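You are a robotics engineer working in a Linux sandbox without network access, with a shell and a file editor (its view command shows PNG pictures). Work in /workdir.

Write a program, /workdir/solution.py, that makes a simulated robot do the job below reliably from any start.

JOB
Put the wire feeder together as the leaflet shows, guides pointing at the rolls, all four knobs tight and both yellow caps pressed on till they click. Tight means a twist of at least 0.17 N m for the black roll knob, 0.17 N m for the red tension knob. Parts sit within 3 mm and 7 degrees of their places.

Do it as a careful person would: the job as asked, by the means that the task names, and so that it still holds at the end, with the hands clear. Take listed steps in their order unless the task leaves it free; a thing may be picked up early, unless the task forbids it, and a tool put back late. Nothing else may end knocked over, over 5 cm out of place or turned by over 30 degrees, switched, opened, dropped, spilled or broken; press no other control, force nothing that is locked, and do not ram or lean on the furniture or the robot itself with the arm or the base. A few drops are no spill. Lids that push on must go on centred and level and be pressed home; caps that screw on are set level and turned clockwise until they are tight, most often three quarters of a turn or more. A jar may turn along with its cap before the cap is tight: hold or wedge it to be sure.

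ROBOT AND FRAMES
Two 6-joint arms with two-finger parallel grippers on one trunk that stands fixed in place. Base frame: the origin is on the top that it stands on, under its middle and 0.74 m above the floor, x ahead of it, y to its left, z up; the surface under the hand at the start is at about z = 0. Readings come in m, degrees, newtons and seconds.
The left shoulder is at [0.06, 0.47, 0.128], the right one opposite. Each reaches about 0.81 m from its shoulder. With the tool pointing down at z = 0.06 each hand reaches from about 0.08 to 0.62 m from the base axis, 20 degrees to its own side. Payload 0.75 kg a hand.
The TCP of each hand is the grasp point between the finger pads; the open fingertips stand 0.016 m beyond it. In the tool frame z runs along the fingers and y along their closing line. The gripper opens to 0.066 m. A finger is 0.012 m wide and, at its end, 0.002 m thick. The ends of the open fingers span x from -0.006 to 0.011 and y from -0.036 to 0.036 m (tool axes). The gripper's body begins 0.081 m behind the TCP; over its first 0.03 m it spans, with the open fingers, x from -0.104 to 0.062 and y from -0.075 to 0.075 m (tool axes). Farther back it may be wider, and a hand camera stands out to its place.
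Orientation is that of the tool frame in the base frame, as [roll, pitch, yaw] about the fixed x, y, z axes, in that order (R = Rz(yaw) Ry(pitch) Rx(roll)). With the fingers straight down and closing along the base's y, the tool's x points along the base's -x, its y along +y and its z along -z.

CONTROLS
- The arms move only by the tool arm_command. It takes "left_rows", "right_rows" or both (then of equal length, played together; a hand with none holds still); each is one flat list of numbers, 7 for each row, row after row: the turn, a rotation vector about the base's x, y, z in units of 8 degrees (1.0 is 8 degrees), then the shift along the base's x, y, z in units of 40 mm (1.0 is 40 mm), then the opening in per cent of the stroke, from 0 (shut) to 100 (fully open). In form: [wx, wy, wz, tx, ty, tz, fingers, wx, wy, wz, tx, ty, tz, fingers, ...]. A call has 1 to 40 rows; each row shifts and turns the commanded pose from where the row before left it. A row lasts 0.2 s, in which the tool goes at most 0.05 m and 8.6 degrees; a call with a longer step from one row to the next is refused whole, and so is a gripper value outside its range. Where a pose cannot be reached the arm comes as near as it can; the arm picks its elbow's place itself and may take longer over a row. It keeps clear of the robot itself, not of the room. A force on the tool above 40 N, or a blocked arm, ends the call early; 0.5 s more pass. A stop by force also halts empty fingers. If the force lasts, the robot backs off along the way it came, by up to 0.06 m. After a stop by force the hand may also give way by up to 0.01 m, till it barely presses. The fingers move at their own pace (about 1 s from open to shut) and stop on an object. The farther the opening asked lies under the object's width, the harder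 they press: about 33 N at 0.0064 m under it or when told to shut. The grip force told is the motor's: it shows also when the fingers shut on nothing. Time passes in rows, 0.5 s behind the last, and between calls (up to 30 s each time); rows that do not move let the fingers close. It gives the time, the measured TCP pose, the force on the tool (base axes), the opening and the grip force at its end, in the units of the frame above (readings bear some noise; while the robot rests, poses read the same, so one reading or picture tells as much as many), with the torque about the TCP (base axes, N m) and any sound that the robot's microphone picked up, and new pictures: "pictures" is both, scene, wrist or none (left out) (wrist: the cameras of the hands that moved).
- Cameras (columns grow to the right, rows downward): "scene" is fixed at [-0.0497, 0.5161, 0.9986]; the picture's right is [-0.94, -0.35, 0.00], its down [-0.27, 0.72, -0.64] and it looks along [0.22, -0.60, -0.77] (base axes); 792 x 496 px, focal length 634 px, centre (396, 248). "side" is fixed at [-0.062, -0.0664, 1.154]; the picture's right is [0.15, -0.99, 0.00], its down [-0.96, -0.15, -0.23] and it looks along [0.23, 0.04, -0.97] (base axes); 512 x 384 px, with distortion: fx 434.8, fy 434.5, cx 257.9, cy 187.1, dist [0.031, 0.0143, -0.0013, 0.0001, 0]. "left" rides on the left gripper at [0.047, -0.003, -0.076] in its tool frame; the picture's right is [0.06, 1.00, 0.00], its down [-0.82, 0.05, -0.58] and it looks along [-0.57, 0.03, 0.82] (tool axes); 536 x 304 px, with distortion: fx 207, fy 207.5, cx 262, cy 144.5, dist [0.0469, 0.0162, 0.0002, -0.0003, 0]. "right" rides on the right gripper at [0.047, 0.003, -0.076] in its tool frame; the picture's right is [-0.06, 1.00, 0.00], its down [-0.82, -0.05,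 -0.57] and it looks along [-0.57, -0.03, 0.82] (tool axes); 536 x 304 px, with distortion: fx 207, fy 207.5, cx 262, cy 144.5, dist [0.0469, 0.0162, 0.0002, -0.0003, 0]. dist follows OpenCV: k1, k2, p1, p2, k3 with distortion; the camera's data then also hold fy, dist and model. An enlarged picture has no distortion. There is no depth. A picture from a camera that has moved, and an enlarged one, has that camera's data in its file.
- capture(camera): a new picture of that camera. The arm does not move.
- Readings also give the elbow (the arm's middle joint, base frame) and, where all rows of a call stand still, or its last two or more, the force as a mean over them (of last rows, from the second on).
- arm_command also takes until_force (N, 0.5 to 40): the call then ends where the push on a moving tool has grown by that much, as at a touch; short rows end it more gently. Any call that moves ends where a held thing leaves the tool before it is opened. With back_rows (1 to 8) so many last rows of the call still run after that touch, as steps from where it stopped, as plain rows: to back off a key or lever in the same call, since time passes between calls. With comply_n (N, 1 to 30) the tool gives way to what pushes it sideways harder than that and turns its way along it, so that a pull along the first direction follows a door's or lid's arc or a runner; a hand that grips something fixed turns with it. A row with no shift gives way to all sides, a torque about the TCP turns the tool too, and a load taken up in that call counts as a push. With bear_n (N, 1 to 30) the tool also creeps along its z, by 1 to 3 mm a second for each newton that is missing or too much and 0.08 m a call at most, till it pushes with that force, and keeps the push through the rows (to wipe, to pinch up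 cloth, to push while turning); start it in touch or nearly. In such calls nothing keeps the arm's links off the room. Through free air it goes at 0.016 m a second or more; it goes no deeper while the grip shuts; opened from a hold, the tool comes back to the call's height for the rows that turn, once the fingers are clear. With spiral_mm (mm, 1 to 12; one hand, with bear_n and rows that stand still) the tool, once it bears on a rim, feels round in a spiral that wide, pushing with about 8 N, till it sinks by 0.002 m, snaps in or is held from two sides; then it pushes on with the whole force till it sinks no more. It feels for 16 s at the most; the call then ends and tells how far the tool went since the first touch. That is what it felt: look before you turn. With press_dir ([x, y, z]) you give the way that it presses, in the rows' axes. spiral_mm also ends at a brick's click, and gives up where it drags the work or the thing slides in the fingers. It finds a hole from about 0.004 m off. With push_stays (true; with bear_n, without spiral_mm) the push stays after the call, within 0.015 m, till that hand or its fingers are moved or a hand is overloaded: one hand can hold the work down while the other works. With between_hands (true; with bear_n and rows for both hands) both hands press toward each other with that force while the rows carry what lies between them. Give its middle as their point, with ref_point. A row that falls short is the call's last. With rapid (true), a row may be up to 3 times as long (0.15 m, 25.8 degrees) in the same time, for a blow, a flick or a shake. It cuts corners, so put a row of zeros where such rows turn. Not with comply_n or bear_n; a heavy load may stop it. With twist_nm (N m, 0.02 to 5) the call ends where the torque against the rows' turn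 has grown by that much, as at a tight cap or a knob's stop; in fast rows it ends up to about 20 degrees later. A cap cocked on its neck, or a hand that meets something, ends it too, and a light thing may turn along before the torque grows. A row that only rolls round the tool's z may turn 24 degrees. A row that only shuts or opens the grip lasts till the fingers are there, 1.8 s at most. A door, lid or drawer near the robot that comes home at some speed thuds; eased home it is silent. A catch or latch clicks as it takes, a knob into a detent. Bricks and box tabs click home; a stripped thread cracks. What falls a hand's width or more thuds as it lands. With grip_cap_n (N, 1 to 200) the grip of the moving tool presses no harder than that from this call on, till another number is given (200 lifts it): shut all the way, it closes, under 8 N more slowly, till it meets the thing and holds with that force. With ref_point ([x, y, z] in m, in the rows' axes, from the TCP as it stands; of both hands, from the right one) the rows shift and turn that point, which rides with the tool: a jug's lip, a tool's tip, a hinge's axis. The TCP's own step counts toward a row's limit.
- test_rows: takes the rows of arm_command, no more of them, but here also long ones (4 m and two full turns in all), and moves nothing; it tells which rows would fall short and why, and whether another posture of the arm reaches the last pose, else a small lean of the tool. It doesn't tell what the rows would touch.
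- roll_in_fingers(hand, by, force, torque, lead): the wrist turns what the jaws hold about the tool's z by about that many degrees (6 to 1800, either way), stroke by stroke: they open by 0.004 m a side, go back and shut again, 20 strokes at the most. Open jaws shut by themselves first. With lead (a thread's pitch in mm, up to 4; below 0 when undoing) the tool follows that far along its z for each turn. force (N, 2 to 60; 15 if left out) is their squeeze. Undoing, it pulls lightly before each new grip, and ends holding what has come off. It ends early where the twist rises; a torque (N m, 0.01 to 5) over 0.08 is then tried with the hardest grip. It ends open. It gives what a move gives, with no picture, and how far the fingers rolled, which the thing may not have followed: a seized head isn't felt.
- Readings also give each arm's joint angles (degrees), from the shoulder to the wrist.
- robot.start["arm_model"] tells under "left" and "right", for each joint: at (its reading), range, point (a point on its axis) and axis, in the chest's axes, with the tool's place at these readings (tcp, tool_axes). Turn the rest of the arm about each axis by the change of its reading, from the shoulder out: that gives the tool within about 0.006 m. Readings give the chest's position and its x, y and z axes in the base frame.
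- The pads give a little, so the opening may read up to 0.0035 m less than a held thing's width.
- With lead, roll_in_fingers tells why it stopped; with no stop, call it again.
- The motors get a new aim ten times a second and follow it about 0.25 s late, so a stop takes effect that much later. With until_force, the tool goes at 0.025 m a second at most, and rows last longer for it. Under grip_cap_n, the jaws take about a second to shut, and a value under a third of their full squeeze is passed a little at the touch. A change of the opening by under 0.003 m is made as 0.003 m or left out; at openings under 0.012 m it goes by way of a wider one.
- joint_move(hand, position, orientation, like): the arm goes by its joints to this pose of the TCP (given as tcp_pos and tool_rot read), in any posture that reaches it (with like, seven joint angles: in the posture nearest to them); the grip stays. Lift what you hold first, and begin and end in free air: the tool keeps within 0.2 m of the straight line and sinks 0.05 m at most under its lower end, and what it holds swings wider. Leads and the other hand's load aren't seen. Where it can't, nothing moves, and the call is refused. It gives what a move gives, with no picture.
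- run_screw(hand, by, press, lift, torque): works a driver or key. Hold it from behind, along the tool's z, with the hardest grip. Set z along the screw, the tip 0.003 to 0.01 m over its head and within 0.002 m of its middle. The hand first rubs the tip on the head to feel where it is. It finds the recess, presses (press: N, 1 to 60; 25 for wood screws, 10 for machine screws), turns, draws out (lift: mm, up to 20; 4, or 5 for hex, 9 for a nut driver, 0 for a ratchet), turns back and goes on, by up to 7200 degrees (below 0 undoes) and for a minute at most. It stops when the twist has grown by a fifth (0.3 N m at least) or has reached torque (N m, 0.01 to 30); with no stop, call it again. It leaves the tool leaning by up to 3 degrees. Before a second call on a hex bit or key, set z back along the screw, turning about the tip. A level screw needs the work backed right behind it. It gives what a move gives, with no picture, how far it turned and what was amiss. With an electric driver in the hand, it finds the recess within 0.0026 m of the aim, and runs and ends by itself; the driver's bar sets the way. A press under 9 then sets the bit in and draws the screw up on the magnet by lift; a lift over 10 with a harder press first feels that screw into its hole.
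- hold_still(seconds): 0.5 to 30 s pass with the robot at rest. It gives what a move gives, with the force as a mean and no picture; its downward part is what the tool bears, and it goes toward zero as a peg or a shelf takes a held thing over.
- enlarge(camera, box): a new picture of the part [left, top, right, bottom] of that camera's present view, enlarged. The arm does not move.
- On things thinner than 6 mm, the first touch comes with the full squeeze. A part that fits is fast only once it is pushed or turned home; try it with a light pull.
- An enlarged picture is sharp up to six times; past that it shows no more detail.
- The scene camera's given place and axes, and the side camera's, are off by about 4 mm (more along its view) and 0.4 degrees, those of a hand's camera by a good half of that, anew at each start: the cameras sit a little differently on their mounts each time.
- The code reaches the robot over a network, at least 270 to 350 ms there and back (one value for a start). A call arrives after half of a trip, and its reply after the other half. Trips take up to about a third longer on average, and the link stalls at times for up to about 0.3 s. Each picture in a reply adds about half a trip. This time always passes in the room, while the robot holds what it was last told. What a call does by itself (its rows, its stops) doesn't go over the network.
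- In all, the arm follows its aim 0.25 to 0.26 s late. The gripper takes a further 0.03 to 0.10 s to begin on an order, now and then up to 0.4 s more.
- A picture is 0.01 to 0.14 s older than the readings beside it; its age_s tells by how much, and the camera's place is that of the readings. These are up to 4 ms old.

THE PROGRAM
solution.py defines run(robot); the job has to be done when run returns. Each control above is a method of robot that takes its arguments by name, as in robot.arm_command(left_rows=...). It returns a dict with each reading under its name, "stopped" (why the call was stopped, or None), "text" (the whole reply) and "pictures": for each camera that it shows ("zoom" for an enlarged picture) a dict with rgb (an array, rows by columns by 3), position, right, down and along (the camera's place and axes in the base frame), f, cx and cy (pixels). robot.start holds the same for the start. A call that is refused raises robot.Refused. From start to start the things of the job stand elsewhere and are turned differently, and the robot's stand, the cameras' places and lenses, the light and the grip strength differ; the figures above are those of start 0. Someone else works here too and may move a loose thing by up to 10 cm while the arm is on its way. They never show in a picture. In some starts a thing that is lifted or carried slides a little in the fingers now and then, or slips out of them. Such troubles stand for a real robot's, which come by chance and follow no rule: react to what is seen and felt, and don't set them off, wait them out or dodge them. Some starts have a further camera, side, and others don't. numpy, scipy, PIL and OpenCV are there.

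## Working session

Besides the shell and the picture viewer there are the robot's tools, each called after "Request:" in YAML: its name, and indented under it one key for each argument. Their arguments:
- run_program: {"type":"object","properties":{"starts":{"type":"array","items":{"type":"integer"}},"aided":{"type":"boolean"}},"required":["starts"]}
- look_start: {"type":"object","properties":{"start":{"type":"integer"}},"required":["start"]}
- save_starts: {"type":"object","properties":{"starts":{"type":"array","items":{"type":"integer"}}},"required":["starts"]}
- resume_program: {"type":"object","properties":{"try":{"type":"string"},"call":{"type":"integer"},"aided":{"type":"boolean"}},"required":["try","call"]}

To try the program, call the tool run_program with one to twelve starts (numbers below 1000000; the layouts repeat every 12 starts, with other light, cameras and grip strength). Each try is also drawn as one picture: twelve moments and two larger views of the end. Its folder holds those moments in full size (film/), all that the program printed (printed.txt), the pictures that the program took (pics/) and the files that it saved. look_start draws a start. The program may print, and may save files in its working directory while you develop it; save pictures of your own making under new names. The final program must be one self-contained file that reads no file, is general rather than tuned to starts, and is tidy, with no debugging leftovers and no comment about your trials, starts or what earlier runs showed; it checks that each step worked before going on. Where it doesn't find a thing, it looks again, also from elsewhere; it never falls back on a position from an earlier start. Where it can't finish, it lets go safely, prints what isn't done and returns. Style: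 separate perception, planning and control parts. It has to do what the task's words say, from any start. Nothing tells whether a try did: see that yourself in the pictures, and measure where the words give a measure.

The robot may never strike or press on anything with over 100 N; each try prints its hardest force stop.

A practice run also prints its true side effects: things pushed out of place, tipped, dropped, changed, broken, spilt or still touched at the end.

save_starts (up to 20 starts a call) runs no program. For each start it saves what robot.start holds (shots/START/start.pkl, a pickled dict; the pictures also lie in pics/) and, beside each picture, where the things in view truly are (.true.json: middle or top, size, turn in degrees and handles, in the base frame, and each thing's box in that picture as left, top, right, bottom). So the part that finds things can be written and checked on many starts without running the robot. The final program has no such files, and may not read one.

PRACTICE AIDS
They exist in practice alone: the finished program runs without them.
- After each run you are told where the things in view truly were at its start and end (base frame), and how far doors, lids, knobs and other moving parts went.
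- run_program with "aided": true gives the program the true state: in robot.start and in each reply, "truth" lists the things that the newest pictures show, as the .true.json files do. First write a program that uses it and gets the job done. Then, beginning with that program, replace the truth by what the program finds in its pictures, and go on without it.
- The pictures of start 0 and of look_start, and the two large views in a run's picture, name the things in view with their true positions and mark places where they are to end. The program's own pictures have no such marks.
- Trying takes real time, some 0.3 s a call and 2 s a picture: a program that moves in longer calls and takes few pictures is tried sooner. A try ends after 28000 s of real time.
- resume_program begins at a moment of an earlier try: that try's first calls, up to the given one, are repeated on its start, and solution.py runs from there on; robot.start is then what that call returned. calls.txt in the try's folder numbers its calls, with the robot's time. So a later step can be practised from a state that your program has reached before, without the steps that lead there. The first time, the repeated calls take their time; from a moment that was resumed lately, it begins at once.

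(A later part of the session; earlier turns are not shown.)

```bash
cd /workdir; cat src/00_head.py src/10_geometry.py src/20_shapes.py
```

```text
"""Assembles the wire feeder."""

import itertools
from dataclasses import dataclass
from functools import cache, cached_property

import cv2
import numpy as np
from scipy.spatial import ConvexHull, cKDTree
from scipy.spatial.transform import Rotation
np.set_printoptions(precision=1, suppress=True, linewidth=200)  #D
# =============================================================================
# Geometry
# =============================================================================

MM = 0.001
DEG = np.pi / 180
X, Y, Z = np.eye(3)


def turn(vector):
    """Rotation matrix of a rotation vector."""
    return cv2.Rodrigues(np.asarray(vector, float))[0]


def turn_vector(matrix):
    return Rotation.from_matrix(matrix).as_rotvec()


def frame(position=(0, 0, 0), rotation=None):
    pose = np.eye(4)
    pose[:3, 3] = position
    if rotation is not None:
        pose[:3, :3] = rotation
    return pose


def upright(position, yaw=0.0):
    return frame(position, turn(Z * yaw))


def inverse(pose):
    return frame(-pose[:3, :3].T @ pose[:3, 3], pose[:3, :3].T)


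def carry(pose, points):
    """Points of a frame, given in that frame's parent."""
    return np.asarray(points) @ pose[:3, :3].T + pose[:3, 3]


def shifted(pose, shift):
    return frame(pose[:3, 3] + shift, pose[:3, :3])


def nudged(pose, step):
    """The pose turned about its own origin by step[:3] and shifted by step[3:], in its parent's axes."""
    return frame(pose[:3, 3] + step[3:], turn(step[:3]) @ pose[:3, :3])


def step_between(start, end):
    """The step for which nudged(start, step) is end."""
    return np.r_[turn_vector(end[:3, :3] @ start[:3, :3].T), end[:3, 3] - start[:3, 3]]


def heading(vector):
    return np.arctan2(vector[1], vector[0])


def wrapped(angle, period=2 * np.pi):
    return (angle + period / 2) % period - period / 2


def unit(vectors):
    return vectors / np.maximum(np.linalg.norm(vectors, axis=-1, keepdims=True), 1e-12)


def tilt_of(pose):
    return np.arccos(np.clip(pose[2, 2], -1, 1))


def turn_onto(start, end):
    """The smallest rotation that takes one direction to another."""
    return turn(unit(np.cross(start, end)) * np.arccos(np.clip(start @ end, -1, 1)))


def turned_about(pose, point, rotation):
    return frame(point + rotation @ (pose[:3, 3] - point), rotation @ pose[:3, :3])


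def line_samples(start, end, spacing):
    """Points along a straight edge, and its direction at each."""
    count = max(2, int(round(np.linalg.norm(end - start) / spacing)))
    along = (np.arange(count)[:, None] + 0.5) / count
    return start + along * (end - start), np.tile(unit(end - start), (count, 1))


class Solid:
    """A rigid shape built from boxes and turned pieces; the building methods take millimetres.

    It keeps its edges as sample points (with direction and the normals of the two faces that
    meet there) and its volume as convex pieces (sets of planes), which hide edges behind them.
    """

    SIDES = 12

    def __init__(self, spacing=2.0):
        self.spacing = spacing * MM
        self.creases = np.zeros((0, 4, 3))
        self.cones = []
        self.planes = np.zeros((0, self.SIDES + 2, 4))
        self.corners = []
        self.balls = np.zeros((0, 4))

    def _add_creases(self, points, directions, normals_a, normals_b):
        rows = np.stack(np.broadcast_arrays(points, directions, normals_a, normals_b), axis=1)
        self.creases = np.concatenate([self.creases, rows])

    def _add_piece(self, normals, corners):
        planes = np.c_[normals, (normals @ corners.T).max(axis=1)]
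        self.planes = np.concatenate([self.planes, np.resize(planes, (1,) + self.planes.shape[1:])])
        self.corners.append(corners)
        middle = corners.mean(axis=0)
        self.balls = np.vstack([self.balls, np.r_[middle, np.linalg.norm(corners - middle, axis=1).max()]])

    def block(self, corners, edges=True):
        """A piece with six flat faces; its corners come in the order of a box's (x slowest, z fastest)."""
        grid = np.reshape(corners, (2, 2, 2, 3)) * MM
        normals = np.zeros((3, 2, 3))
        for axis, side in itertools.product(range(3), range(2)):
            face = grid.take(side, axis)
            normal = unit(np.cross(face[1, 1] - face[0, 0], face[1, 0] - face[0, 1]))
            normals[axis, side] = normal * np.sign(normal @ (face[0, 0] - grid.mean(axis=(0, 1, 2))))
        self._add_piece(normals.reshape(6, 3), grid.reshape(8, 3))
        for (i, j), side_i, side_j in itertools.product(((1, 0), (2, 0), (2, 1)), range(2), range(2)) if edges else ():
            start, end = grid.take(side_i, i).take(side_j, j)
            self._add_creases(*line_samples(start, end, self.spacing), normals[i, side_i], normals[j, side_j])
        return self

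    def box(self, low, high, edges=True):
        return self.block(list(itertools.product(*zip(low, high))), edges)

    def turned(self, origin, axis, profile, edges=True, soft=()):
        """A body of revolution; the profile lists (height, radius), soft the rims that show no edge."""
        origin, profile = np.array(origin) * MM, np.array(profile) * MM
        across = unit(np.cross(axis, Y if abs(axis[1]) < 0.9 else X))

        def spokes(count):
            angles = (np.arange(count)[:, None] + 0.5) * 2 * np.pi / count
            return np.cos(angles) * across + np.sin(angles) * np.cross(axis, across)

        slopes = [np.array([-1.0, 0.0])]
        for (h0, r0), (h1, r1) in zip(profile, profile[1:]):
            slopes.append(unit(np.array([r0 - r1, h1 - h0])))
            if h1 > h0:
                ring = spokes(self.SIDES)
                corners = np.r_[origin + h0 * axis + r0 * ring, origin + h1 * axis + r1 * ring]
                self._add_piece(np.r_[slopes[-1][0] * axis + slopes[-1][1] * ring, [axis, -axis]], corners)
                self.planes[-1, :self.SIDES, 3] -= 0.035 * max(r0, r1) * slopes[-1][1]
                if edges and h1 - h0 > 2 * MM:
                    self.cones.append((origin + h0 * axis, origin + h1 * axis, r0, r1))
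        slopes.append(np.array([1.0, 0.0]))
        for i, (height, radius) in enumerate(profile if edges else ()):
            if i not in soft:
                ring = spokes(max(8, int(2 * np.pi * radius / self.spacing)))
                normals = [s[0] * axis + s[1] * ring for s in slopes[i:i + 2]]
                self._add_creases(origin + height * axis + radius * ring, np.cross(axis, ring), *normals)
        return self

    def round_mark(self, middle, radius, normal=Z):
        """The rim of a round hole or patch in a level face."""
        count = max(10, int(2 * np.pi * radius * MM / self.spacing))
        angles = np.arange(count)[:, None] * 2 * np.pi / count
        ring = np.cos(angles) * X + np.sin(angles) * Y
        self._add_creases((middle + radius * ring) * MM, np.cross(Z, ring), normal, normal)
        return self

    def line_mark(self, start, end, normal):
        """A straight edge that shows from the side to which the normal points."""
        self._add_creases(*line_samples(np.array(start) * MM, np.array(end) * MM, self.spacing), normal, normal)
        return self

    def square_mark(self, middle, length, width, normal=Z):
        """The rim of a rectangular hole in a level face."""
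        corners = middle + np.array([(1, 1, 0), (-1, 1, 0), (-1, -1, 0), (1, -1, 0)]) * (length / 2, width / 2, 0)
        for start, end in zip(corners, np.roll(corners, 1, axis=0)):
            self.line_mark(start, end, normal)
        return self

    def edges_from(self, eye):
        """Points and directions of the edges that face an eye, and which of them are outlines."""
        points, directions, normals_a, normals_b = self.creases.transpose(1, 0, 2)
        sight = unit(eye - points)
        facing_a, facing_b = (sight * normals_a).sum(axis=1), (sight * normals_b).sum(axis=1)
        least = np.minimum(facing_a, facing_b)
        keep = (np.maximum(facing_a, facing_b) > 0.05) & ((least < 0) | (least > 0.12))
        found = [(points[keep], directions[keep], least[keep] < 0)]
        for foot, head, r0, r1 in self.cones:
            length = np.linalg.norm(head - foot)
            axis = (head - foot) / length
            height = (eye - foot) @ axis
            aside = eye - foot - height * axis
            cosine = (r0 + (r1 - r0) * height / length) / max(np.linalg.norm(aside), 1e-9)
            if abs(cosine) < 0.97:
                toward = unit(aside)
                sideways = np.sqrt(1 - cosine ** 2) * np.cross(axis, toward)
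                for spoke in (cosine * toward + sideways, cosine * toward - sideways):
                    limb = line_samples(foot + r0 * spoke, head + r1 * spoke, self.spacing)
                    found.append((*limb, np.ones(len(limb[0]), bool)))
        points, directions, outline = (np.concatenate(column) for column in zip(*found))
        seen = ~self.hides(eye, points, -0.15 * MM)
        return points[seen], directions[seen], outline[seen]

    def hides(self, eye, points, margin):
        """Which points lie, seen from the eye, in or behind this solid grown by a margin."""
        rays = points - eye
        to_balls = self.balls[:, :3] - eye
        miss = (to_balls ** 2).sum(axis=1) - (unit(rays) @ to_balls.T) ** 2
        ray, piece = np.nonzero(miss < (self.balls[:, 3] + 2 * abs(margin)) ** 2)
        room = (self.planes[..., 3] + margin - self.planes[..., :3] @ eye)[piece]
        rate = np.einsum('nkj,nj->nk', self.planes[piece, :, :3], rays[ray])
        rate[np.abs(rate) < 1e-12] = 1e-12
        enter = np.where(rate < 0, room / rate, 0.0).max(axis=1, initial=0.0)
        leave = np.where(rate > 0, room / rate, 1.0).min(axis=1, initial=1.0)
        hidden = np.zeros(len(points), bool)
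        hidden[ray[enter < leave]] = True
        return hidden

    def clearance(self, points):
        """About how far each point lies outside the solid (below zero: inside)."""
        beyond = points @ self.planes[..., :3].reshape(-1, 3).T - self.planes[..., 3].ravel()
        return beyond.reshape(len(points), len(self.planes), -1).max(axis=2).min(axis=1)

    @cached_property
    def points(self):
        return np.concatenate(self.corners)

    @cached_property
    def middle(self):
        return (self.points.min(axis=0) + self.points.max(axis=0)) / 2

    @cached_property
    def radius(self):
        return np.linalg.norm(self.points - self.middle, axis=1).max()
# =============================================================================
# The feeder and its parts (millimetres)
# =============================================================================
# The plate's frame lies on its top face, in the middle pocket: x runs along the wire (blue to
# brass), y toward the motor. A part's frame lies under its middle; a guide points along its x.

PLATE_HEIGHT = 35 * MM
POCKETS = [(-94, 0), (0, 0), (94, 0)]
SHAFTS = [(-45, -20), (45, -20)]
PINS = [(-19, 46.1), (19, 46.1)]
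STUDS = [(-71, 46.1), (71, 46.1)]


def plate_shape():
    shape = Solid(3.0).box((-118, -55, -8), (118, 70, 0)).box((-115.5, -52.5, -35), (115.5, 67.5, -8))
    shape.box((-26, 70, -35), (26, 122, 17), edges=False).turned((0, 96, -8), X, [(26, 25), (110, 25)], edges=False)
    shape.box((-141, -5, -35), (141, 20, -28), edges=False)
    shape.spacing = 2 * MM
    for x, y in POCKETS:
        shape.square_mark((x, y, 0), 23, 15)
    for x, y in SHAFTS:
        shape.turned((x, y, 0), Z, [(0, 14.9), (5.6, 14.9)]).turned((x, y, 0), Z, [(19.2, 2.8), (30.2, 2.8)])
        shape.box((x - 5.7, y - 5.7, 5.6), (x + 5.7, y + 5.7, 19.2))
    for x, y in PINS:
        shape.turned((x, y, 0), Z, [(0, 3.9), (25.9, 3.9)])
    for x, y in STUDS:
        shape.turned((x, y, 0), Z, [(0, 3.7), (32.7, 3.7)])
    return shape


def roll_shape():
    shape = Solid(1.5).turned((0, 0, 0), Z, [(0.3, 19.9), (13.3, 19.9), (14, 19.4)], soft=(1,))
    shape.spacing = 0.8 * MM
    return shape.square_mark((0, 0, 14), 12.5, 12.5).square_mark((0, 0, 0.3), 12.5, 12.5, -Z)


def lever_shape():
    shape = Solid(2.0).box((-37, -12, 0), (37, 12, 18)).box((-11, -42, 0), (11, -12, 3), edges=False)
    shape.turned((0, -31.1, 0), Z, [(5, 15.1), (18.5, 15.1), (19.3, 14.5)], soft=(1,)).round_mark((0, -31.1, 19.3), 11.1)
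    shape.turned((0, -31.1, 0), Z, [(19.3, 5.5), (23, 4.5)], edges=False)
    shape.spacing = 1 * MM
    for x in (-26, 26):
        shape.round_mark((x, 0, 18), 4.65).round_mark((x, 0, 0), 4.65, -Z)
    return shape


def knob_shape(radius, height, chamfer):
    return Solid(1.2).turned((0, 0, 0), Z, [(0, radius), (height - chamfer, radius), (height, radius - chamfer)])


def grip(point, width, degrees=90):
    """A pinch: where the pads' middle lies on the part, their closing line, and the width between them."""
    return np.array(point) * MM, turn(Z * degrees * DEG) @ X, width * MM


@dataclass(eq=False)
class Kind:
    """A sort of part. `period` is the turn after which it looks the same (0: it is round).
    Its `grips` are firm enough to fit it by; the `spare_grips` only serve to move it."""
    name: str
    colour: str
    shape: Solid
    period: float
    grips: list
    spare_grips: tuple = ()

    @cached_property
    def spins(self):
        """The turns about its own axis that leave it as it is."""
        return [upright((0, 0, 0), angle) for angle in np.arange(0, 359 * DEG, self.period or 15 * DEG)]

    @cached_property
    def rests(self):
        """The poses in which it can lie on a level top, with its middle over the origin; upright comes first."""
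        faces, middle, downs = ConvexHull(self.shape.points).equations, self.shape.middle, []
        for face in faces[np.argsort(faces[:, 2])]:
            under_middle = middle - face[:3] * (face[:3] @ middle + face[3])
            stable = (faces @ np.r_[under_middle, 1]).max() < 1e-9
            if stable and all(spin[:3, :3] @ down @ face[:3] < 0.93 for down in downs for spin in self.spins):
                downs.append(face[:3])
        poses = [frame(rotation=turn_onto(unit(down + 1e-9 * Y), -Z)) @ frame(-middle) for down in downs]
        return [shifted(pose, -carry(pose, self.shape.points)[:, 2].min() * Z) for pose in poses]


@dataclass(eq=False)
class Step:
    """One part to fit. All heights count up from its seat: it first meets the plate at `entry`
    (with the point `leading` of its underside) and slides down freely as far as `rest`."""
    kind: Kind
    place: tuple
    yaw: float
    entry: float
    rest: float = 0.0
    fastening: str = ''
    leading: tuple = (0, 0)

    @property
    def seat(self):
        return upright(np.array(self.place) * MM, self.yaw)

    def __str__(self):
        return f'{self.kind.name} ({("inlet side", "middle", "outlet side")[int(np.sign(self.place[0])) + 1]})'


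def guide(name, colour, tail):
    shape = Solid(1.2).box((-10.9, -6.9, 0), (10.9, 6.9, 29.9)).turned((0, 0, 21), X, NOSE, soft=(1,))
    shape.turned((0, 0, 21), -X, tail, soft=range(1, len(tail) - 1))
    front, back = NOSE[-1][0], tail[-1][0]
    spare_grips = (grip((15, 0, 24), 10), grip((3 - back, 0, 24), 2 * tail[-1][1]), grip(((front - back) / 2, 0, 21), front + back, 0))
    return Kind(name, colour, shape, (180 if tail is NOSE else 360) * DEG, [grip((0, 0, 21), 14)], spare_grips)


NOSE = [(10.9, 4.95), (17.2, 4.95), (28.1, 1.7)]
PLATE = plate_shape()
PLATE_TOP = np.array([(-118, -55, 35), (118, -55, 35), (118, 70, 35), (-118, 70, 35)]) * MM

BLUE_GUIDE = guide('blue guide', 'blue', [(10.9, 4), (20.2, 6.9)])
WHITE_GUIDE = guide('white guide', 'white', NOSE)
BRASS_GUIDE = guide('brass guide', 'yellow', [(10.9, 5.5), (23, 5.5)])
ROLL = Kind('drive roll', 'steel', roll_shape(), 90 * DEG, [grip((0, 0, 11.5), 40, degrees) for degrees in (90, 75, 105)])
ROLL_KNOB = Kind('black roll knob', 'black', knob_shape(12.7, 18, 1.6), 0, [grip((0, 0, 11.5), 25)])
LEVER = Kind('pressure arm', 'steel', lever_shape(), 360 * DEG, [grip((x, 0, 10.5), 24) for x in (-28, 28)])
CAP = Kind('yellow cap', 'yellow', knob_shape(8, 16, 1.3), 0, [grip((0, 0, 11.5), 16)])
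TENSION_KNOB = Kind('red tension knob', 'red', knob_shape(12.7, 32, 1.6), 0, [grip((0, 0, 18), 25)])

LEAFLET_STEPS = [
    Step(BLUE_GUIDE, (*POCKETS[0], -8), 0, 8 * MM),
    Step(WHITE_GUIDE, (*POCKETS[1], -8), 0, 8 * MM),
    Step(BRASS_GUIDE, (*POCKETS[2], -8), np.pi, 8 * MM),
    *(Step(ROLL, (*shaft, 6), 0, 13.5 * MM) for shaft in SHAFTS),
    *(Step(ROLL_KNOB, (*shaft, 20), 0, 10.5 * MM, 6 * MM, 'thread') for shaft in SHAFTS),
    *(Step(LEVER, (45 * side, 46.1, 0), 0, 33 * MM, leading=(26 * side, 0)) for side in (-1, 1)),
    *(Step(CAP, (*pin, 18), 0, 8 * MM, 3 * MM, 'snap') for pin in PINS),
    *(Step(TENSION_KNOB, (*stud, 18), 0, 15 * MM, 8 * MM, 'thread') for stud in STUDS),
]

LEAFLET_FACE = np.array([(-209, 0, 2), (209, 0, 2), (209, 151, 263), (-209, 151, 263)]) * MM
LEAFLET = Solid().block([(x, y, z) for x in (-211, 211) for y, z in ((-2, 0), (151, 265), (195, 0), (160, 265))], edges=False)
TABLE_GRID = np.array([(x, y, 0) for x in np.arange(-0.06, 0.66, 0.015) for y in np.arange(-0.58, 0.30, 0.015)])
```

```bash
cd /workdir; cat src/25_hand.py src/30_fit.py src/35_colour.py
```

```text
# =============================================================================
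# The robot's own shapes (millimetres; the hand in its tool frame)
# =============================================================================

PAD_MIDDLE = np.array([2.6, 0, 0]) * MM
PINCH = np.array([1.5, 0, 8]) * MM
FINGERS_DOWN = frame(rotation=turn(X * np.pi))
FULL_OPENING = 66 * MM
ARM_BASE = (Solid().turned((0, 0, 0), Z, [(0, 108), (10, 108)], edges=False)
            .turned((0, 0, 0), Z, [(10, 62), (80, 62), (160, 48)], edges=False)
            .box((-200, -55, 0), (0, 55, 60), edges=False))
TRUNK = (Solid().turned((0, 0, 0), Z, [(0, 47), (40, 47), (95, 32)], edges=False)
         .turned((0, 0, 60), unit(np.array([-0.3, 0, 1])), [(0, 22), (600, 22)], edges=False))


def finger_shapes(opening):
    """The two fingers; their edges are the lines that stand out in the hand camera's pictures."""
    shape = Solid(1.5)
    for side in (-1, 1):
        def place(points):
            return (np.array(points) + (0, opening / 2 / MM, 0)) * (1, side, 1) + PAD_MIDDLE / MM
        shape.block(place([(-36.0, 8.6, -70), (-4.6, 0, 16), (-36.0, 36.0, -70), (-4.6, 3.3, 16),
                           (23.3, 8.6, -70), (4.6, 0, 16), (23.3, 36.0, -70), (4.6, 3.3, 16)]), edges=False)
        shape.block(place(list(itertools.product((-36, 25), (24, 44), (-70, -43)))), edges=False)
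        for line in ([(4.97, 3.89, 14.92), (11.40, 15.12, -14.60)], [(3.8, -0.06, 16), (-3.8, -0.06, 16)],
                     [(-5.40, 0.13, 14.17), (-26.96, 6.17, -45)]):
            shape.line_mark(*place(line), X)
    return shape


@cache
def hand_points(opening):
    """Points all over the fingers and the hand, to test what they would touch."""
    finger = []
    for z in (16, 12, 7, 2, -4, -12, -22, -32):
        back = 16 - z
        finger += itertools.product(np.linspace(-5 - 0.36 * back, 5 + 0.22 * back, 3 + back // 12), (0, 3.5 + 0.38 * back), [z])
    finger += itertools.product((-36, -16, 5, 25), (6, 25, 44), (-43, -70, -111))
    finger = np.array(finger) + (PAD_MIDDLE + opening / 2 * Y) / MM
    body = [*itertools.product((-104, -75), (-25, 0, 25), (-80, -115, -150)), *itertools.product((62,), (-20, 20), (-70, -111)),
            *itertools.product((-35, 35), (-35, 35), (-150, -190, -230))]
    return np.concatenate([finger, finger * (1, -1, 1), body]) * MM
# =============================================================================
# Perception: pictures, and fitting shapes to their edges
# =============================================================================

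class View:
    """One picture with its camera model. `pose` is the camera's place in the base frame."""

    def __init__(self, picture):
        self.rgb = np.ascontiguousarray(picture['rgb'], np.uint8)
        self.image = cv2.GaussianBlur(self.rgb.astype(np.float32), (0, 0), 0.6)
        self.focal = np.array([picture['f'], picture.get('fy', picture['f'])], float)
        self.centre = np.array([picture['cx'], picture['cy']], float) - 0.5
        self.distortion = np.array(picture.get('dist', np.zeros(5)), float)
        axes = np.column_stack([picture[name] for name in ('right', 'down', 'along')])
        left, _, right = np.linalg.svd(axes)
        self.pose = frame(picture['position'], left @ right)
        self.size = np.array(self.rgb.shape[1::-1])
        self.free = np.ones(self.rgb.shape[:2], bool)

    def pixels(self, points):
        """Pixel places of points given in the camera's frame."""
        depth = np.maximum(points[:, 2], 1e-3)
        x, y = np.clip(points[:, 0] / depth, -3, 3), np.clip(points[:, 1] / depth, -3, 3)
        k1, k2, p1, p2, k3 = self.distortion
        r2 = x * x + y * y
        gain = 1 + r2 * (k1 + r2 * (k2 + r2 * k3))
        bent = np.stack([x * gain + 2 * p1 * x * y + p2 * (r2 + 2 * x * x),
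                         y * gain + p1 * (r2 + 2 * y * y) + 2 * p2 * x * y], axis=1)
        return bent * self.focal + self.centre

    def pixels_of_base(self, points):
        return self.pixels(carry(inverse(self.pose), np.atleast_2d(points)))

    def rays(self, pixels):
        """The sight lines through pixels, in the camera's frame."""
        matrix = np.array([[self.focal[0], 0, self.centre[0]], [0, self.focal[1], self.centre[1]], [0, 0, 1]])
        flat = cv2.undistortPoints(np.reshape(pixels, (-1, 1, 2)).astype(float), matrix, self.distortion)[:, 0]
        return np.c_[flat, np.ones(len(flat))]

    def leave_out(self, solid, camera):
        """Marks the pixels that show a solid close by as covered; the camera's pose is given in its frame."""
        columns, rows = np.meshgrid(*(np.arange(1.5, length, 4) for length in self.size))
        covered = solid.hides(camera[:3, 3], carry(camera, self.rays(np.dstack([columns, rows]))), 1.5 * MM)
        self.free &= cv2.resize(np.float32(covered.reshape(rows.shape)), tuple(self.size)) < 0.4

    def on_level(self, pixels, height):
        """Where the sight lines through pixels meet a level plane, in the base frame."""
        rays = self.rays(pixels) @ self.pose[:3, :3].T
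        return self.pose[:3, 3] + rays * ((height - self.pose[2, 3]) / np.minimum(rays[:, 2:], -1e-3))

    def shows(self, pixels, border=2):
        """Which pixel places lie in the picture and aren't covered by the fingers."""
        inside = ((pixels >= border) & (pixels <= self.size - 1 - border)).all(axis=1)
        column, row = np.round(pixels[inside]).astype(int).T
        inside[inside] = self.free[row, column]
        return inside

    @cached_property
    def edge_maps(self):
        """How clear an edge there is at each pixel (0 to 255), for each of eight directions of its normal."""
        by_column = cv2.Sobel(self.image, cv2.CV_32F, 1, 0, scale=0.25)
        by_row = cv2.Sobel(self.image, cv2.CV_32F, 0, 1, scale=0.25)
        cc, cr, rr = ((a * b).sum(axis=2) for a, b in ((by_column, by_column), (by_column, by_row), (by_row, by_row)))
        floor = cc + rr + (6.0 + 0.1 * self.image.mean(axis=2)) ** 2
        maps = []
        for angle in np.arange(8) * np.pi / 8:
            c, s = float(np.cos(angle)), float(np.sin(angle))
            clear = ((c * c * cc + 2 * c * s * cr + s * s * rr) / floor) ** 3 * self.free
            maps.append(np.uint8(255 * cv2.GaussianBlur(clear, (0, 0), 1.0)))
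        return np.array(maps)

    def sample(self, pixels):
        pixels = pixels.astype(np.float32)
        return cv2.remap(self.image, pixels[..., 0], pixels[..., 1], cv2.INTER_LINEAR, borderMode=cv2.BORDER_REPLICATE)


@dataclass
class Fit:
    """A shape's pose in a camera's frame, with how firmly the picture fixes it."""
    pose: np.ndarray
    information: np.ndarray
    support: float
    count: int


class EdgeSet:
    """The visible edge points of a solid at a pose in a view's camera frame."""

    def __init__(self, view, solid, pose, screens=()):
        points, directions, outline = solid.edges_from(inverse(pose)[:3, 3])
        in_camera = carry(pose, points)
        seen = view.shows(view.pixels(in_camera)) & (in_camera[:, 2] > 0.02)
        for other, other_pose, margin in screens:
            back = inverse(other_pose)
            seen[seen] = ~other.hides(back[:3, 3], carry(back, in_camera[seen]), margin)
        self.view, self.points, self.directions, self.outline = view, points[seen], directions[seen], outline[seen]

    def __len__(self):
        return len(self.points)

    def project(self, pose):
        """Pixel places of the points, and the edges' normals in the picture."""
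        pixels = self.view.pixels(carry(pose, self.points))
        along = unit(self.view.pixels(carry(pose, self.points + 1e-4 * self.directions)) - pixels)
        return pixels, along[:, ::-1] * (1, -1)

    def slopes(self, pose, pixels, normals):
        """How each point moves along its normal (pixels) with a small step of the pose."""
        in_camera = carry(pose, self.points)
        by_shift = np.stack([((self.view.pixels(in_camera + 1e-5 * axis) - pixels) * normals).sum(axis=1)
                             for axis in (X, Y, Z)], axis=1) / 1e-5
        return np.c_[np.cross(in_camera - pose[:3, 3], by_shift), by_shift]

    def candidates(self, pixels, normals, reach):
        """Colour edges found along each normal: their offsets (pixels) and strengths (0 to 1)."""
        offsets = np.arange(-reach - 1.5, reach + 1.6, 0.5)
        line = pixels[:, None] + offsets[:, None] * normals[:, None]
        aside = (normals[:, ::-1] * (1, -1))[:, None]
        colour = sum(self.view.sample(line + k * aside) for k in (-1.2, 0, 1.2)) / 3
        jump = np.linalg.norm(colour[:, 3:] - colour[:, :-3], axis=2)
        level = colour[:, 2:-3].mean(axis=2)
        before, peak, after = jump[:, :-2], jump[:, 1:-1], jump[:, 2:]
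        places = offsets[2:-3] + 0.25 + 0.25 * np.clip((before - after) / np.minimum(before - 2 * peak + after, -1e-6), -1, 1)
        contrast = (peak / (4.0 + 0.07 * level)) ** 2
        return places, np.where((peak > before) & (peak >= after), contrast / (1 + contrast), 0.0) ** 2


def slide_onto_edges(view, solid, pose, reach, screens=()):
    """Tries all shifts of the solid's edges across the picture: gives the best one (pixels) and its score."""
    edges = EdgeSet(view, solid, pose, screens)
    if len(edges) < 10:
        return np.zeros(2), 0.0
    pixels, normals = edges.project(pose)
    bins = np.round(np.arctan2(normals[:, 1], normals[:, 0]) * 8 / np.pi).astype(int) % 8
    reach, stride = int(reach), 1 + len(edges) // 200
    votes = np.zeros((2 * reach + 1, 2 * reach + 1), np.int32)
    for (column, row), direction in zip(np.round(pixels[::stride]).astype(int) - reach, bins[::stride]):
        patch = view.edge_maps[direction, max(row, 0):row + 2 * reach + 1, max(column, 0):column + 2 * reach + 1]
        top, left = max(-row, 0), max(-column, 0)
        votes[top:top + patch.shape[0], left:left + patch.shape[1]] += patch
    row, column = np.unravel_index(votes.argmax(), votes.shape)
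    return np.array([column, row]) - reach, votes.max() / 255 / len(bins[::stride])


def match_edges(places, strengths, expected, spread):
    """Softly pairs edge points with the candidates near them: gives offsets to go, and weights."""
    misses = places - expected[:, None]
    odds = strengths * np.exp(-0.5 * (misses / spread) ** 2)
    total = odds.sum(axis=1) + 1e-9
    return (odds * misses).sum(axis=1) / total, total / (total + 0.15)


def refine_pose(view, solid, pose, covariance, reach=5.0, screens=(), prior=None):
    """Moves a solid (pose in the camera's frame) until its edges lie on the picture's edges.

    The covariance is that of a step (see `nudged`) away from the prior pose; reach is how
    many pixels the edges may be off at first.
    """
    prior = pose if prior is None else prior
    stiffness = np.linalg.inv(covariance)
    for reach, spreads in ((reach, np.geomspace(reach / 2, 1.0, 5)), (3.0, (1.0, 0.8, 0.7, 0.6))):
        edges = EdgeSet(view, solid, pose, screens)
        if len(edges) < 10:
            return Fit(pose, np.zeros((6, 6)), 0.0, len(edges))
        pixels, normals = edges.project(pose)
        places, strengths = edges.candidates(pixels, normals, reach)
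        slopes = edges.slopes(pose, pixels, normals)
        from_prior, step = step_between(prior, pose), np.zeros(6)
        for spread in np.repeat(spreads, 2):
            misses, weights = match_edges(places, strengths, slopes @ step, spread)
            pull = slopes.T * (weights / (1.5 * spread) ** 2)
            information = pull @ slopes
            step += np.linalg.solve(information + stiffness, pull @ misses - stiffness @ (from_prior + step))
        pose = nudged(pose, step)
    near = strengths * np.exp(-0.5 * ((places - (slopes @ step)[:, None]) / 0.8) ** 2)
    return Fit(pose, information, float(near.max(axis=1).mean()), len(edges))


def locate(view, solid, pose, covariance, screens=(), guesses=1):
    """Finds a solid near an expected pose: slides several guesses onto the edges and refines the best."""
    edges = EdgeSet(view, solid, pose, screens)
    if len(edges) < 10:
        return Fit(pose, np.zeros((6, 6)), 0.0, len(edges))
    middle = edges.points.mean(axis=0, keepdims=True)
    pixel = view.pixels(carry(pose, middle))[0]
    moves = np.column_stack([view.pixels(carry(nudged(pose, 1e-5 * step), middle))[0] - pixel for step in np.eye(6)]) / 1e-5
    in_pixels = moves @ covariance @ moves.T + 0.25 * np.eye(2)
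    step_per_pixel = covariance @ moves.T @ np.linalg.inv(in_pixels)
    reach = np.clip(3 * np.sqrt(in_pixels.diagonal().max()), 3, 70)
    steps = np.random.default_rng(0).normal(size=(guesses, 6)) @ np.linalg.cholesky(covariance).T
    steps[0] = 0
    slid = []
    for step in steps:
        step = step - step_per_pixel @ moves @ step
        shift, score = slide_onto_edges(view, solid, nudged(pose, step), reach, screens)
        slid.append((score, nudged(pose, step + step_per_pixel @ shift)))
    slid.sort(key=lambda entry: -entry[0])
    starts = [start for _, start in slid[:1 + guesses // 10]] + [pose]
    fits = [refine_pose(view, solid, start, covariance, 6.0, screens, pose) for start in starts]
    return max(fits, key=lambda fit: fit.support * min(1.0, fit.count / (0.7 * len(edges))))


def in_axes(covariance, rotation):
    """The covariance of a step, for a step whose two vectors are multiplied by the rotation."""
    both = np.kron(np.eye(2), rotation)
    return both @ covariance @ both.T


def about_point(covariance, lever):
    """The covariance of a step, taken about a point that lies a lever away from its own."""
    move = np.eye(6)
    move[3:, :3] = np.cross(np.eye(3), lever).T
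    return move @ covariance @ move.T


def scatter(degrees, millimetres):
    """A step's covariance from its standard deviations."""
    return np.diag(np.r_[np.broadcast_to(degrees, 3) * DEG, np.broadcast_to(millimetres, 3) * MM] ** 2)
# =============================================================================
# Perception: colours, the plate and the leaflets
# =============================================================================

def ramp(value, zero, one):
    return np.clip((value - zero) / (one - zero), 0, 1)


class Colours:
    """A view's colours as seen against the table's own, which takes out light and colour cast."""

    def __init__(self, view):
        self.view = view
        red, green, blue = np.log(view.image + 6).transpose(2, 0, 1)
        tones = np.stack([red - green, blue - green, green], axis=2)
        pixels = view.pixels_of_base(TABLE_GRID)
        column, row = np.round(pixels[view.shows(pixels)]).astype(int).T
        samples = tones[row, column]
        wood = samples[(samples[:, 0] > 0.08) & (samples[:, 1] < -0.2)]
        self.table_tone = np.median(wood, axis=0) if len(wood) > 10 else np.array([0.3, -0.4, 4.6])
        self.redder, self.bluer, self.lighter = (tones - np.float32(self.table_tone)).transpose(2, 0, 1)

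    def wood(self):
        return ramp(np.hypot(self.redder, self.bluer), 0.28, 0.16) * ramp(self.lighter, -1.2, -0.8)

    def teal(self):
        return ramp(self.redder, -0.4, -0.6) * ramp(self.bluer, 0.75, 0.6)

    def paper(self):
        return ramp(self.bluer, 0.12, 0.22) * ramp(self.lighter, 0.0, 0.25)


def rectangle_probes(corners):
    """Points inside and just outside a rectangle, and the weight of each (below zero outside)."""
    origin, along, across = corners[0], corners[1] - corners[0], corners[3] - corners[0]
    size = np.linalg.norm([along, across], axis=1)
    spots = np.random.default_rng(0).uniform(-20 * MM, size + 20 * MM, (900, 2))
    depth = np.minimum(spots, size - spots).min(axis=1)
    keep = (depth < 15 * MM) | (np.arange(len(spots)) % 6 == 0)
    inside = depth[keep] > 0
    return origin + spots[keep] / size @ [along, across], np.where(inside, 1 / inside.sum(), -0.7 / (~inside).sum())


def best_placement(marks, corners, tries):
    """Where a rectangle (x, y, yaw) best covers what is marked in several views, and how well.

    marks: (view, how much each pixel has the rectangle's colour, weight). tries: places to start from.
    """
    probes, weights = rectangle_probes(corners)
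    random = np.random.default_rng(0)

    def cover(places, stride):
        x, y, z = probes[::stride].T
        cos, sin = np.cos(places[:, 2:]), np.sin(places[:, 2:])
        points = np.stack(np.broadcast_arrays(places[:, :1] + cos * x - sin * y, places[:, 1:2] + sin * x + cos * y, z), axis=2)
        total = 0.0
        for view, mark, weight in marks:
            pixels = view.pixels_of_base(points.reshape(-1, 3)).reshape(len(places), -1, 2).astype(np.float32)
            seen = cv2.remap(np.float32((mark - 0.25) * view.free), pixels, None, cv2.INTER_LINEAR)
            total = total + weight * stride * seen @ weights[::stride]
        return total

    for spread, stride in ((30, 6), (20, 4), (10, 3), (5, 2), (2, 1)):
        best = tries[np.argsort(-cover(tries, stride))[:15]]
        tries = np.r_[best, np.repeat(best, 20, axis=0) + random.normal(size=(20 * len(best), 3)) * spread * MM * (1, 1, 6)]
    scores = cover(tries, 1)
    x, y, yaw = tries[scores.argmax()]
    return upright((x, y, 0), yaw), scores.max()


def find_plate(views):
    """The plate's rough pose (it may be the wrong way round), or None."""
    tries = np.random.default_rng(0).uniform((0.0, -0.6, -np.pi), (0.65, 0.3, 0), (3000, 3))
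    pose, score = best_placement([(view, Colours(view).teal(), 1.0) for view in views], PLATE_TOP, tries)
    return shifted(pose, PLATE_HEIGHT * Z) if score > 0.2 else None


def find_leaflets(views, weights):
    """The poses of the leaflets, which stand on the table facing the robot."""
    marks = [(view, Colours(view).paper(), weight) for view, weight in zip(views, weights)]
    tries = np.random.default_rng(0).uniform((0.33, -0.55, -125 * DEG), (0.65, 0.5, -55 * DEG), (2000, 3))
    found = []
    while len(found) < 2:
        pose, score = best_placement(marks, LEAFLET_FACE, tries)
        print('   leaflet', carry(pose, (0, .0955, 0)) / MM, heading(pose[:3, 0]) / DEG, score)  #D
        if score < 0.1:
            break
        found.append(pose)
        tries = tries[np.linalg.norm(tries[:, :2] - pose[:2, 3], axis=1) > 0.42]
    return found
```

```bash
cd /workdir; cat src/40_calibration.py src/45_bench.py src/50_kinematics.py; cat dev/stub.py dev/aid.py
```

```text
# =============================================================================
# Perception: where the hand truly is
# =============================================================================

class Calibration:
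    """Learns from pictures of the plate and the fingers how an arm differs from its readings.

    A Kalman filter over the joints' offsets, their sag, the camera's mount, the plate's place
    and a small rest error of the tool that holds only near the posture where it was seen.
    """

    OFFSETS, SAG, MOUNT, PLATE, REST = slice(0, 6), slice(6, 8), slice(8, 14), slice(14, 20), slice(20, 26)
    SPREAD = np.r_[np.array([0.7, 0.7, 0.7, 2.5, 2.5, 2.5]) * DEG, [0.15 * DEG] * 2,
                   [0.3 * DEG] * 3, [2.5 * MM] * 3,
                   [0.02 * DEG] * 2, 1.5 * DEG, [10 * MM] * 2, 0.3 * MM,
                   [0.12 * DEG] * 3, [0.4 * MM] * 3]

    def __init__(self, chain, mount, plate):
        self.chain, self.stated_mount, self.first_plate = chain, mount, plate
        self.state = np.zeros(len(self.SPREAD))
        self.covariance = np.diag(self.SPREAD ** 2)
        self.last_angles = chain.rest

    def _nearness(self, angles):
        return np.exp(-np.linalg.norm((angles - self.last_angles) * (2, 2, 2, 2, 2, 1)))

    def tool(self, angles, state=None):
        """The tool's true pose at these readings of the joints."""
        state = self.state if state is None else state
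        pose, points, _ = self.chain.place(angles)
        true = angles + state[self.OFFSETS]
        true[1:3] += state[self.SAG] * np.linalg.norm(pose[:2, 3] - points[1:3, :2], axis=1) / 0.3
        return nudged(self.chain.pose(true), self._nearness(angles) * state[self.REST])

    def mount(self, state=None):
        return nudged(self.stated_mount, (self.state if state is None else state)[self.MOUNT])

    def plate(self, state=None):
        return nudged(self.first_plate, (self.state if state is None else state)[self.PLATE])

    def angles_for(self, pose, guess):
        """The readings at which the tool truly has this pose, or None where there are none near the guess."""
        angles, miss = self.chain.solve(pose, guess)
        for _ in range(3):
            if miss > 0.02:
                return None
            angles, miss = self.chain.solve(pose @ inverse(self.tool(angles)) @ self.chain.pose(angles), angles)
        return angles if miss < 1e-4 else None

    def _observe(self, view, solid, seen_at, screens, least_support):
        """Fits a solid whose pose in the camera's frame is seen_at(state), and learns from the fit."""
        expected = seen_at(self.state)
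        slopes = np.column_stack([step_between(expected, seen_at(self.state + 1e-5 * change))
                                  for change in np.eye(len(self.state))]) / 1e-5
        noise = scatter(0.03, 0.1)
        doubt = slopes @ self.covariance @ slopes.T + noise
        guesses = 40 if doubt[:3, :3].trace() > (1.5 * DEG) ** 2 else 1
        fit = locate(view, solid, expected, 2 * doubt, screens, guesses)
        if fit.support < least_support or fit.count < 40:
            print('   no fit', round(fit.support, 2), fit.count)  #D
            return False
        information = 0.3 * fit.information
        weight = np.linalg.solve(np.eye(6) + information @ doubt, information)
        miss = step_between(expected, fit.pose)
        print('   fit', round(fit.support, 2), fit.count, 'chi2', round(miss @ weight @ miss, 1), miss[:3] / DEG, miss[3:] / MM)  #D
        if miss @ weight @ miss > 60:
            return False
        gain = self.covariance @ slopes.T @ weight
        self.state = self.state + gain @ miss
        self.covariance = self.covariance - gain @ slopes @ self.covariance
        return True

    def see_fingers(self, view, opening):
        return self._observe(view, finger_shapes(opening), lambda state: inverse(self.mount(state)), (), 0.6)

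    def see_plate(self, view, angles, screens):
        keep = np.ones(len(self.state))
        keep[self.REST] = self._nearness(angles)
        self.state, self.last_angles = self.state * keep, angles
        self.covariance = self.covariance * np.outer(keep, keep) + np.diag((1 - keep ** 2) * self.SPREAD ** 2)

        def seen_at(state):
            return inverse(self.tool(angles, state) @ self.mount(state)) @ self.plate(state)
        return self._observe(view, PLATE, seen_at, screens, 0.52)
# =============================================================================
# Perception: what stands on the bench
# =============================================================================

@dataclass(eq=False)
class Part:
    """A part and its pose: in the base frame, or in the tool's while it is held."""
    kind: Kind
    pose: np.ndarray
    seen_from: float = np.inf

    @property
    def middle(self):
        return carry(self.pose, self.kind.shape.middle)


class Bench:
    """What is known of the things on the table; it learns from each picture of the hand camera."""

    def __init__(self, calibration):
        self.calibration = calibration
        self.leaflets = []
        self.loose = []
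        self.fitted = []
        self.times_seen = np.zeros(len(TABLE_GRID))
        self.times_bare = np.zeros(len(TABLE_GRID))

    def seat(self, step):
        return self.calibration.plate() @ step.seat

    def solids(self, but=None):
        """Everything that is in the way of the hand or of the view, as (shape, pose)."""
        fixed = [(PLATE, self.calibration.plate()), (TRUNK, frame()), (ARM_BASE, frame(self.calibration.chain.shoulder * (1, 1, 0)))]
        return (fixed + [(LEAFLET, pose) for pose in self.leaflets]
                + [(step.kind.shape, self.seat(step)) for step in self.fitted if step is not but]
                + [(part.kind.shape, part.pose) for part in self.loose if part is not but])

    def screens(self, view, but=None, margin=1.5 * MM):
        return [(shape, inverse(view.pose) @ pose, margin) for shape, pose in self.solids(but)]

    def missing(self):
        """The kinds of which fewer parts are known than the job still needs."""
        kinds = [step.kind for step in LEAFLET_STEPS if step not in self.fitted]
        return [kind for kind in dict.fromkeys(kinds) if kinds.count(kind) > sum(part.kind is kind for part in self.loose)]

    def take_in(self, picture, angles, opening, held=None):
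        """Turns a picture of the hand camera into a view with its true pose, learning from the plate in it."""
        calibration, view = self.calibration, View(picture)
        view.leave_out(finger_shapes(opening), calibration.mount())
        view.pose = calibration.tool(angles) @ calibration.mount()
        screens = self.screens(view)[1:]
        if held:
            screens.append((held.kind.shape, inverse(calibration.mount()) @ held.pose, 4 * MM))
        view.shows_plate = calibration.see_plate(view, angles, screens)
        view.pose = calibration.tool(angles) @ calibration.mount()
        return view

    def see_held(self, picture, opening, held):
        """Measures how a part sits in the fingers, where it may slide along the pads and turn between them."""
        mount, view = self.calibration.mount(), View(picture)
        yaw = 0.01 if not held.kind.period else 3 if held.kind is ROLL else 0.4
        doubt = about_point(scatter((0.4, 4, yaw), (2, 0.3, 2)), held.pose[:3, 3] - PINCH)
        fit = locate(view, held.kind.shape, inverse(mount) @ held.pose, in_axes(doubt, mount[:3, :3].T),
                     [(finger_shapes(opening), inverse(mount), 0.3 * MM)], guesses=30)
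        moved = step_between(held.pose, mount @ fit.pose)  #D
        print('   held', round(fit.support, 2), fit.count, moved[:3] / DEG, moved[3:] / MM)  #D
        held.pose = mount @ fit.pose

    def see_seated(self, view, step):
        """How a part that should be on its seat lies, in the seat's frame; None if it isn't seen there."""
        doubt = in_axes(scatter((2, 2, 3 if step.kind.period else 0.01), (0.7, 0.7, 3)), view.pose[:3, :3].T)
        fit = locate(view, step.kind.shape, inverse(view.pose) @ self.seat(step), doubt, self.screens(view, step, 0))
        found = inverse(self.seat(step)) @ view.pose @ fit.pose
        print('   seated', round(fit.support, 2), fit.count, turn_vector(found[:3, :3]) / DEG, found[:3, 3] / MM)  #D
        return found if fit.support > 0.25 else None

    def table_in(self, view):
        """How well a view shows each point of the table's grid (0 to 1)."""
        grid = carry(inverse(view.pose), TABLE_GRID + 5 * MM * Z)
        shown = view.shows(view.pixels(grid), 12)
        for shape, pose in self.solids():
            back = inverse(pose)
            shown[shown] = ~shape.hides(carry(back, view.pose[:3, 3]), carry(back @ view.pose, grid[shown]), 3 * MM)
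        return shown * ramp(np.linalg.norm(grid, axis=1), 0.5, 0.3)

    def open_table(self):
        """Which points of the table's grid lie clear of everything known."""
        return np.min([shape.clearance(carry(inverse(pose), TABLE_GRID + 5 * MM * Z)) for shape, pose in self.solids()], axis=0) > 0

    def bare_table(self):
        """Which points of the table's grid lie well inside what was seen to be bare table."""
        doubtful = TABLE_GRID[self.times_bare <= 0.6 * self.times_seen + 0.1]
        inside = (np.abs(TABLE_GRID - TABLE_GRID.mean(axis=0)) < np.ptp(TABLE_GRID, axis=0) / 2 - 0.04)[:, :2].all(axis=1)
        return inside & (cKDTree(doubtful).query(TABLE_GRID)[0] > 0.032)

    def scan(self, view):
        """Brings the list of loose parts up to date with what a view shows."""
        colours, shown = Colours(view), self.table_in(view)
        pixels = view.pixels_of_base(TABLE_GRID).astype(np.float32)[None]
        self.times_seen += shown
        self.times_bare += shown * cv2.remap(colours.wood(), pixels, None, cv2.INTER_LINEAR)[0]
        self.scan_parts(view, colours)
# =============================================================================
# Planning: the arm's joints
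# =============================================================================

class Chain:
    """The six turning joints of an arm, from the robot's own model. Angles are in radians."""

    USED = [0, 1, 3, 4, 5, 6]

    def __init__(self, start, side='right'):
        model = start['arm_model'][side]
        chest = frame(start['chest position'], np.transpose(start['chest axes']))
        self.rest = np.array(model['at'])[self.USED] * DEG
        self.limits = np.array(model['range'])[self.USED] * DEG
        self.points = carry(chest, np.array(model['point'])[self.USED])
        self.axes = unit(np.array(model['axis'])[self.USED] @ chest[:3, :3].T)
        self.tool = chest @ frame(model['tcp'], Rotation.from_matrix(np.transpose(model['tool_axes'])).as_matrix())
        self.shoulder = self.points[1]
        upper, fore, hand = np.diff([*self.points[[1, 2, 4]], self.tool[:3, 3]], axis=0)
        self.upper_arm, self.forearm, self.hand = np.linalg.norm([upper, fore, hand], axis=1)
        self.crank = np.arctan2(np.cross(Z, upper) @ self.axes[1], upper[2]) - self.rest[1]

    def wrist(self, pose):
        """Where the wrist is, seen from the shoulder, when the tool has this pose."""
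        return pose[:3, 3] - self.hand * pose[:3, 2] - self.shoulder

    def elbow_up(self, pose):
        """About the angles that give a pose within reach, with the elbow up."""
        wrist = self.wrist(pose)
        reach, upper, fore = np.linalg.norm(wrist), self.upper_arm, self.forearm
        slope = np.arccos(wrist[2] / reach)
        shoulder = slope - np.arccos((reach ** 2 + upper ** 2 - fore ** 2) / (2 * reach * upper)) - self.crank
        forearm = slope + np.arccos((reach ** 2 + fore ** 2 - upper ** 2) / (2 * reach * fore))
        from_forearm = (turn(Z * heading(wrist)) @ turn(Y * forearm)).T @ pose[:3, :3]
        return np.array([heading(wrist), shoulder, forearm - shoulder, heading(from_forearm[:, 2]),
                         tilt_of(from_forearm), heading(from_forearm[2] * (-1, 1, 1))])

    def place(self, angles):
        """The tool's pose at these angles, and a point and the direction of each joint's axis."""
        moved, points, axes = np.eye(4), [], []
        for point, axis, angle in zip(self.points, self.axes, angles - self.rest):
            points.append(carry(moved, point))
            axes.append(moved[:3, :3] @ axis)
            rotation = turn(axis * angle)
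            moved = moved @ frame(point - rotation @ point, rotation)
        return moved @ self.tool, np.array(points), np.array(axes)

    def pose(self, angles):
        return self.place(angles)[0]

    def slopes(self, angles):
        """The tool's pose, and its step for a small turn of each joint."""
        pose, points, axes = self.place(angles)
        return pose, np.c_[axes, np.cross(axes, pose[:3, 3] - points)].T

    def solve(self, pose, guess):
        """The angles near a guess that give a pose, and by how much (m or rad) they miss it."""
        angles = np.array(guess, float)
        for _ in range(30):
            reached, slopes = self.slopes(angles)
            miss = step_between(reached, pose)
            if np.abs(miss).max() < 1e-5:
                break
            change = np.linalg.solve(slopes.T @ slopes + 1e-5 * np.eye(6), slopes.T @ miss)
            angles += change * min(1.0, 0.5 / np.abs(change).max())
        return angles, np.abs(miss).max()
def _scan(self,view,colours):
    e=[e for e in LOG.log if 'right' in e[2]['pictures'] and (_cv.imdecode(np.frombuffer(e[2]['pictures']['right']['png'],np.uint8),1)==view.rgb).all()] if len(LOG.log)<16 else [LOG.log[-1]]
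    for t in e[-1][2].get('truth',[]):
        if t['name'] not in TN or t['centre'][2]>.03: continue
        k=TN[t['name']]; P=true_pose(t)
        if t.get('tilt',0)>20: print('  TIPPED',t); continue
        old=[p for p in self.loose if p.kind is k and np.linalg.norm(p.pose[:3,3]-P[:3,3])<.02]
        d=np.linalg.norm(view.pose[:3,3]-P[:3,3])
        if old and d>old[0].seen_from: continue
        f=locate(view,k.shape,inverse(view.pose)@P,in_axes(scatter((.2,.2,4),(4,4,.7)),view.pose[:3,:3].T),self.screens(view,old[0] if old else None)); Q=view.pose@f.pose
        if f.count<60 or f.support<.25 or d>.45: continue
        Q=upright((*Q[:2,3],0),heading(Q[:3,0]) if k.period else 0)
        if old: old[0].pose=Q; old[0].seen_from=d
        else:
            same=[p for p in self.loose if p.kind is k]
            if k not in self.missing() and same: print('  MOVED',t); self.loose.remove(min(same,key=lambda p:np.linalg.norm(p.pose[:3,3]-P[:3,3])+(p.seen_from<9)))
            self.loose.append(Part(k,Q,d))
    for p in list(self.loose):
        if p.seen_from>9 and np.linalg.norm(view.pose[:2,3]-p.pose[:2,3])<.12: self.loose.remove(p)
Bench.scan_parts=_scan
Fitter.TRIES=3

_do=Fitter.do
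def _do2(self,step):
    try: _do(self,step)
    except Setback as e:
        print('SKIPPED',e)
        if self.held: raise
Fitter.do=_do2
TN={'blue wire guide':BLUE_GUIDE,'white wire guide':WHITE_GUIDE,'brass wire guide':BRASS_GUIDE,'drive roll':ROLL,'black roll knob':ROLL_KNOB,'pressure arm':LEVER,'yellow pivot cap':CAP,'red tension knob':TENSION_KNOB}
TOFF={BLUE_GUIDE:(-4,0,0),BRASS_GUIDE:(-2.5,0,0),LEVER:(0,16.5,0)}
def true_pose(t): return upright((*t['centre'][:2],0),t.get('yaw',0)*DEG)@frame(np.array(TOFF.get(TN[t['name']],(0,0,0)))*MM)
```

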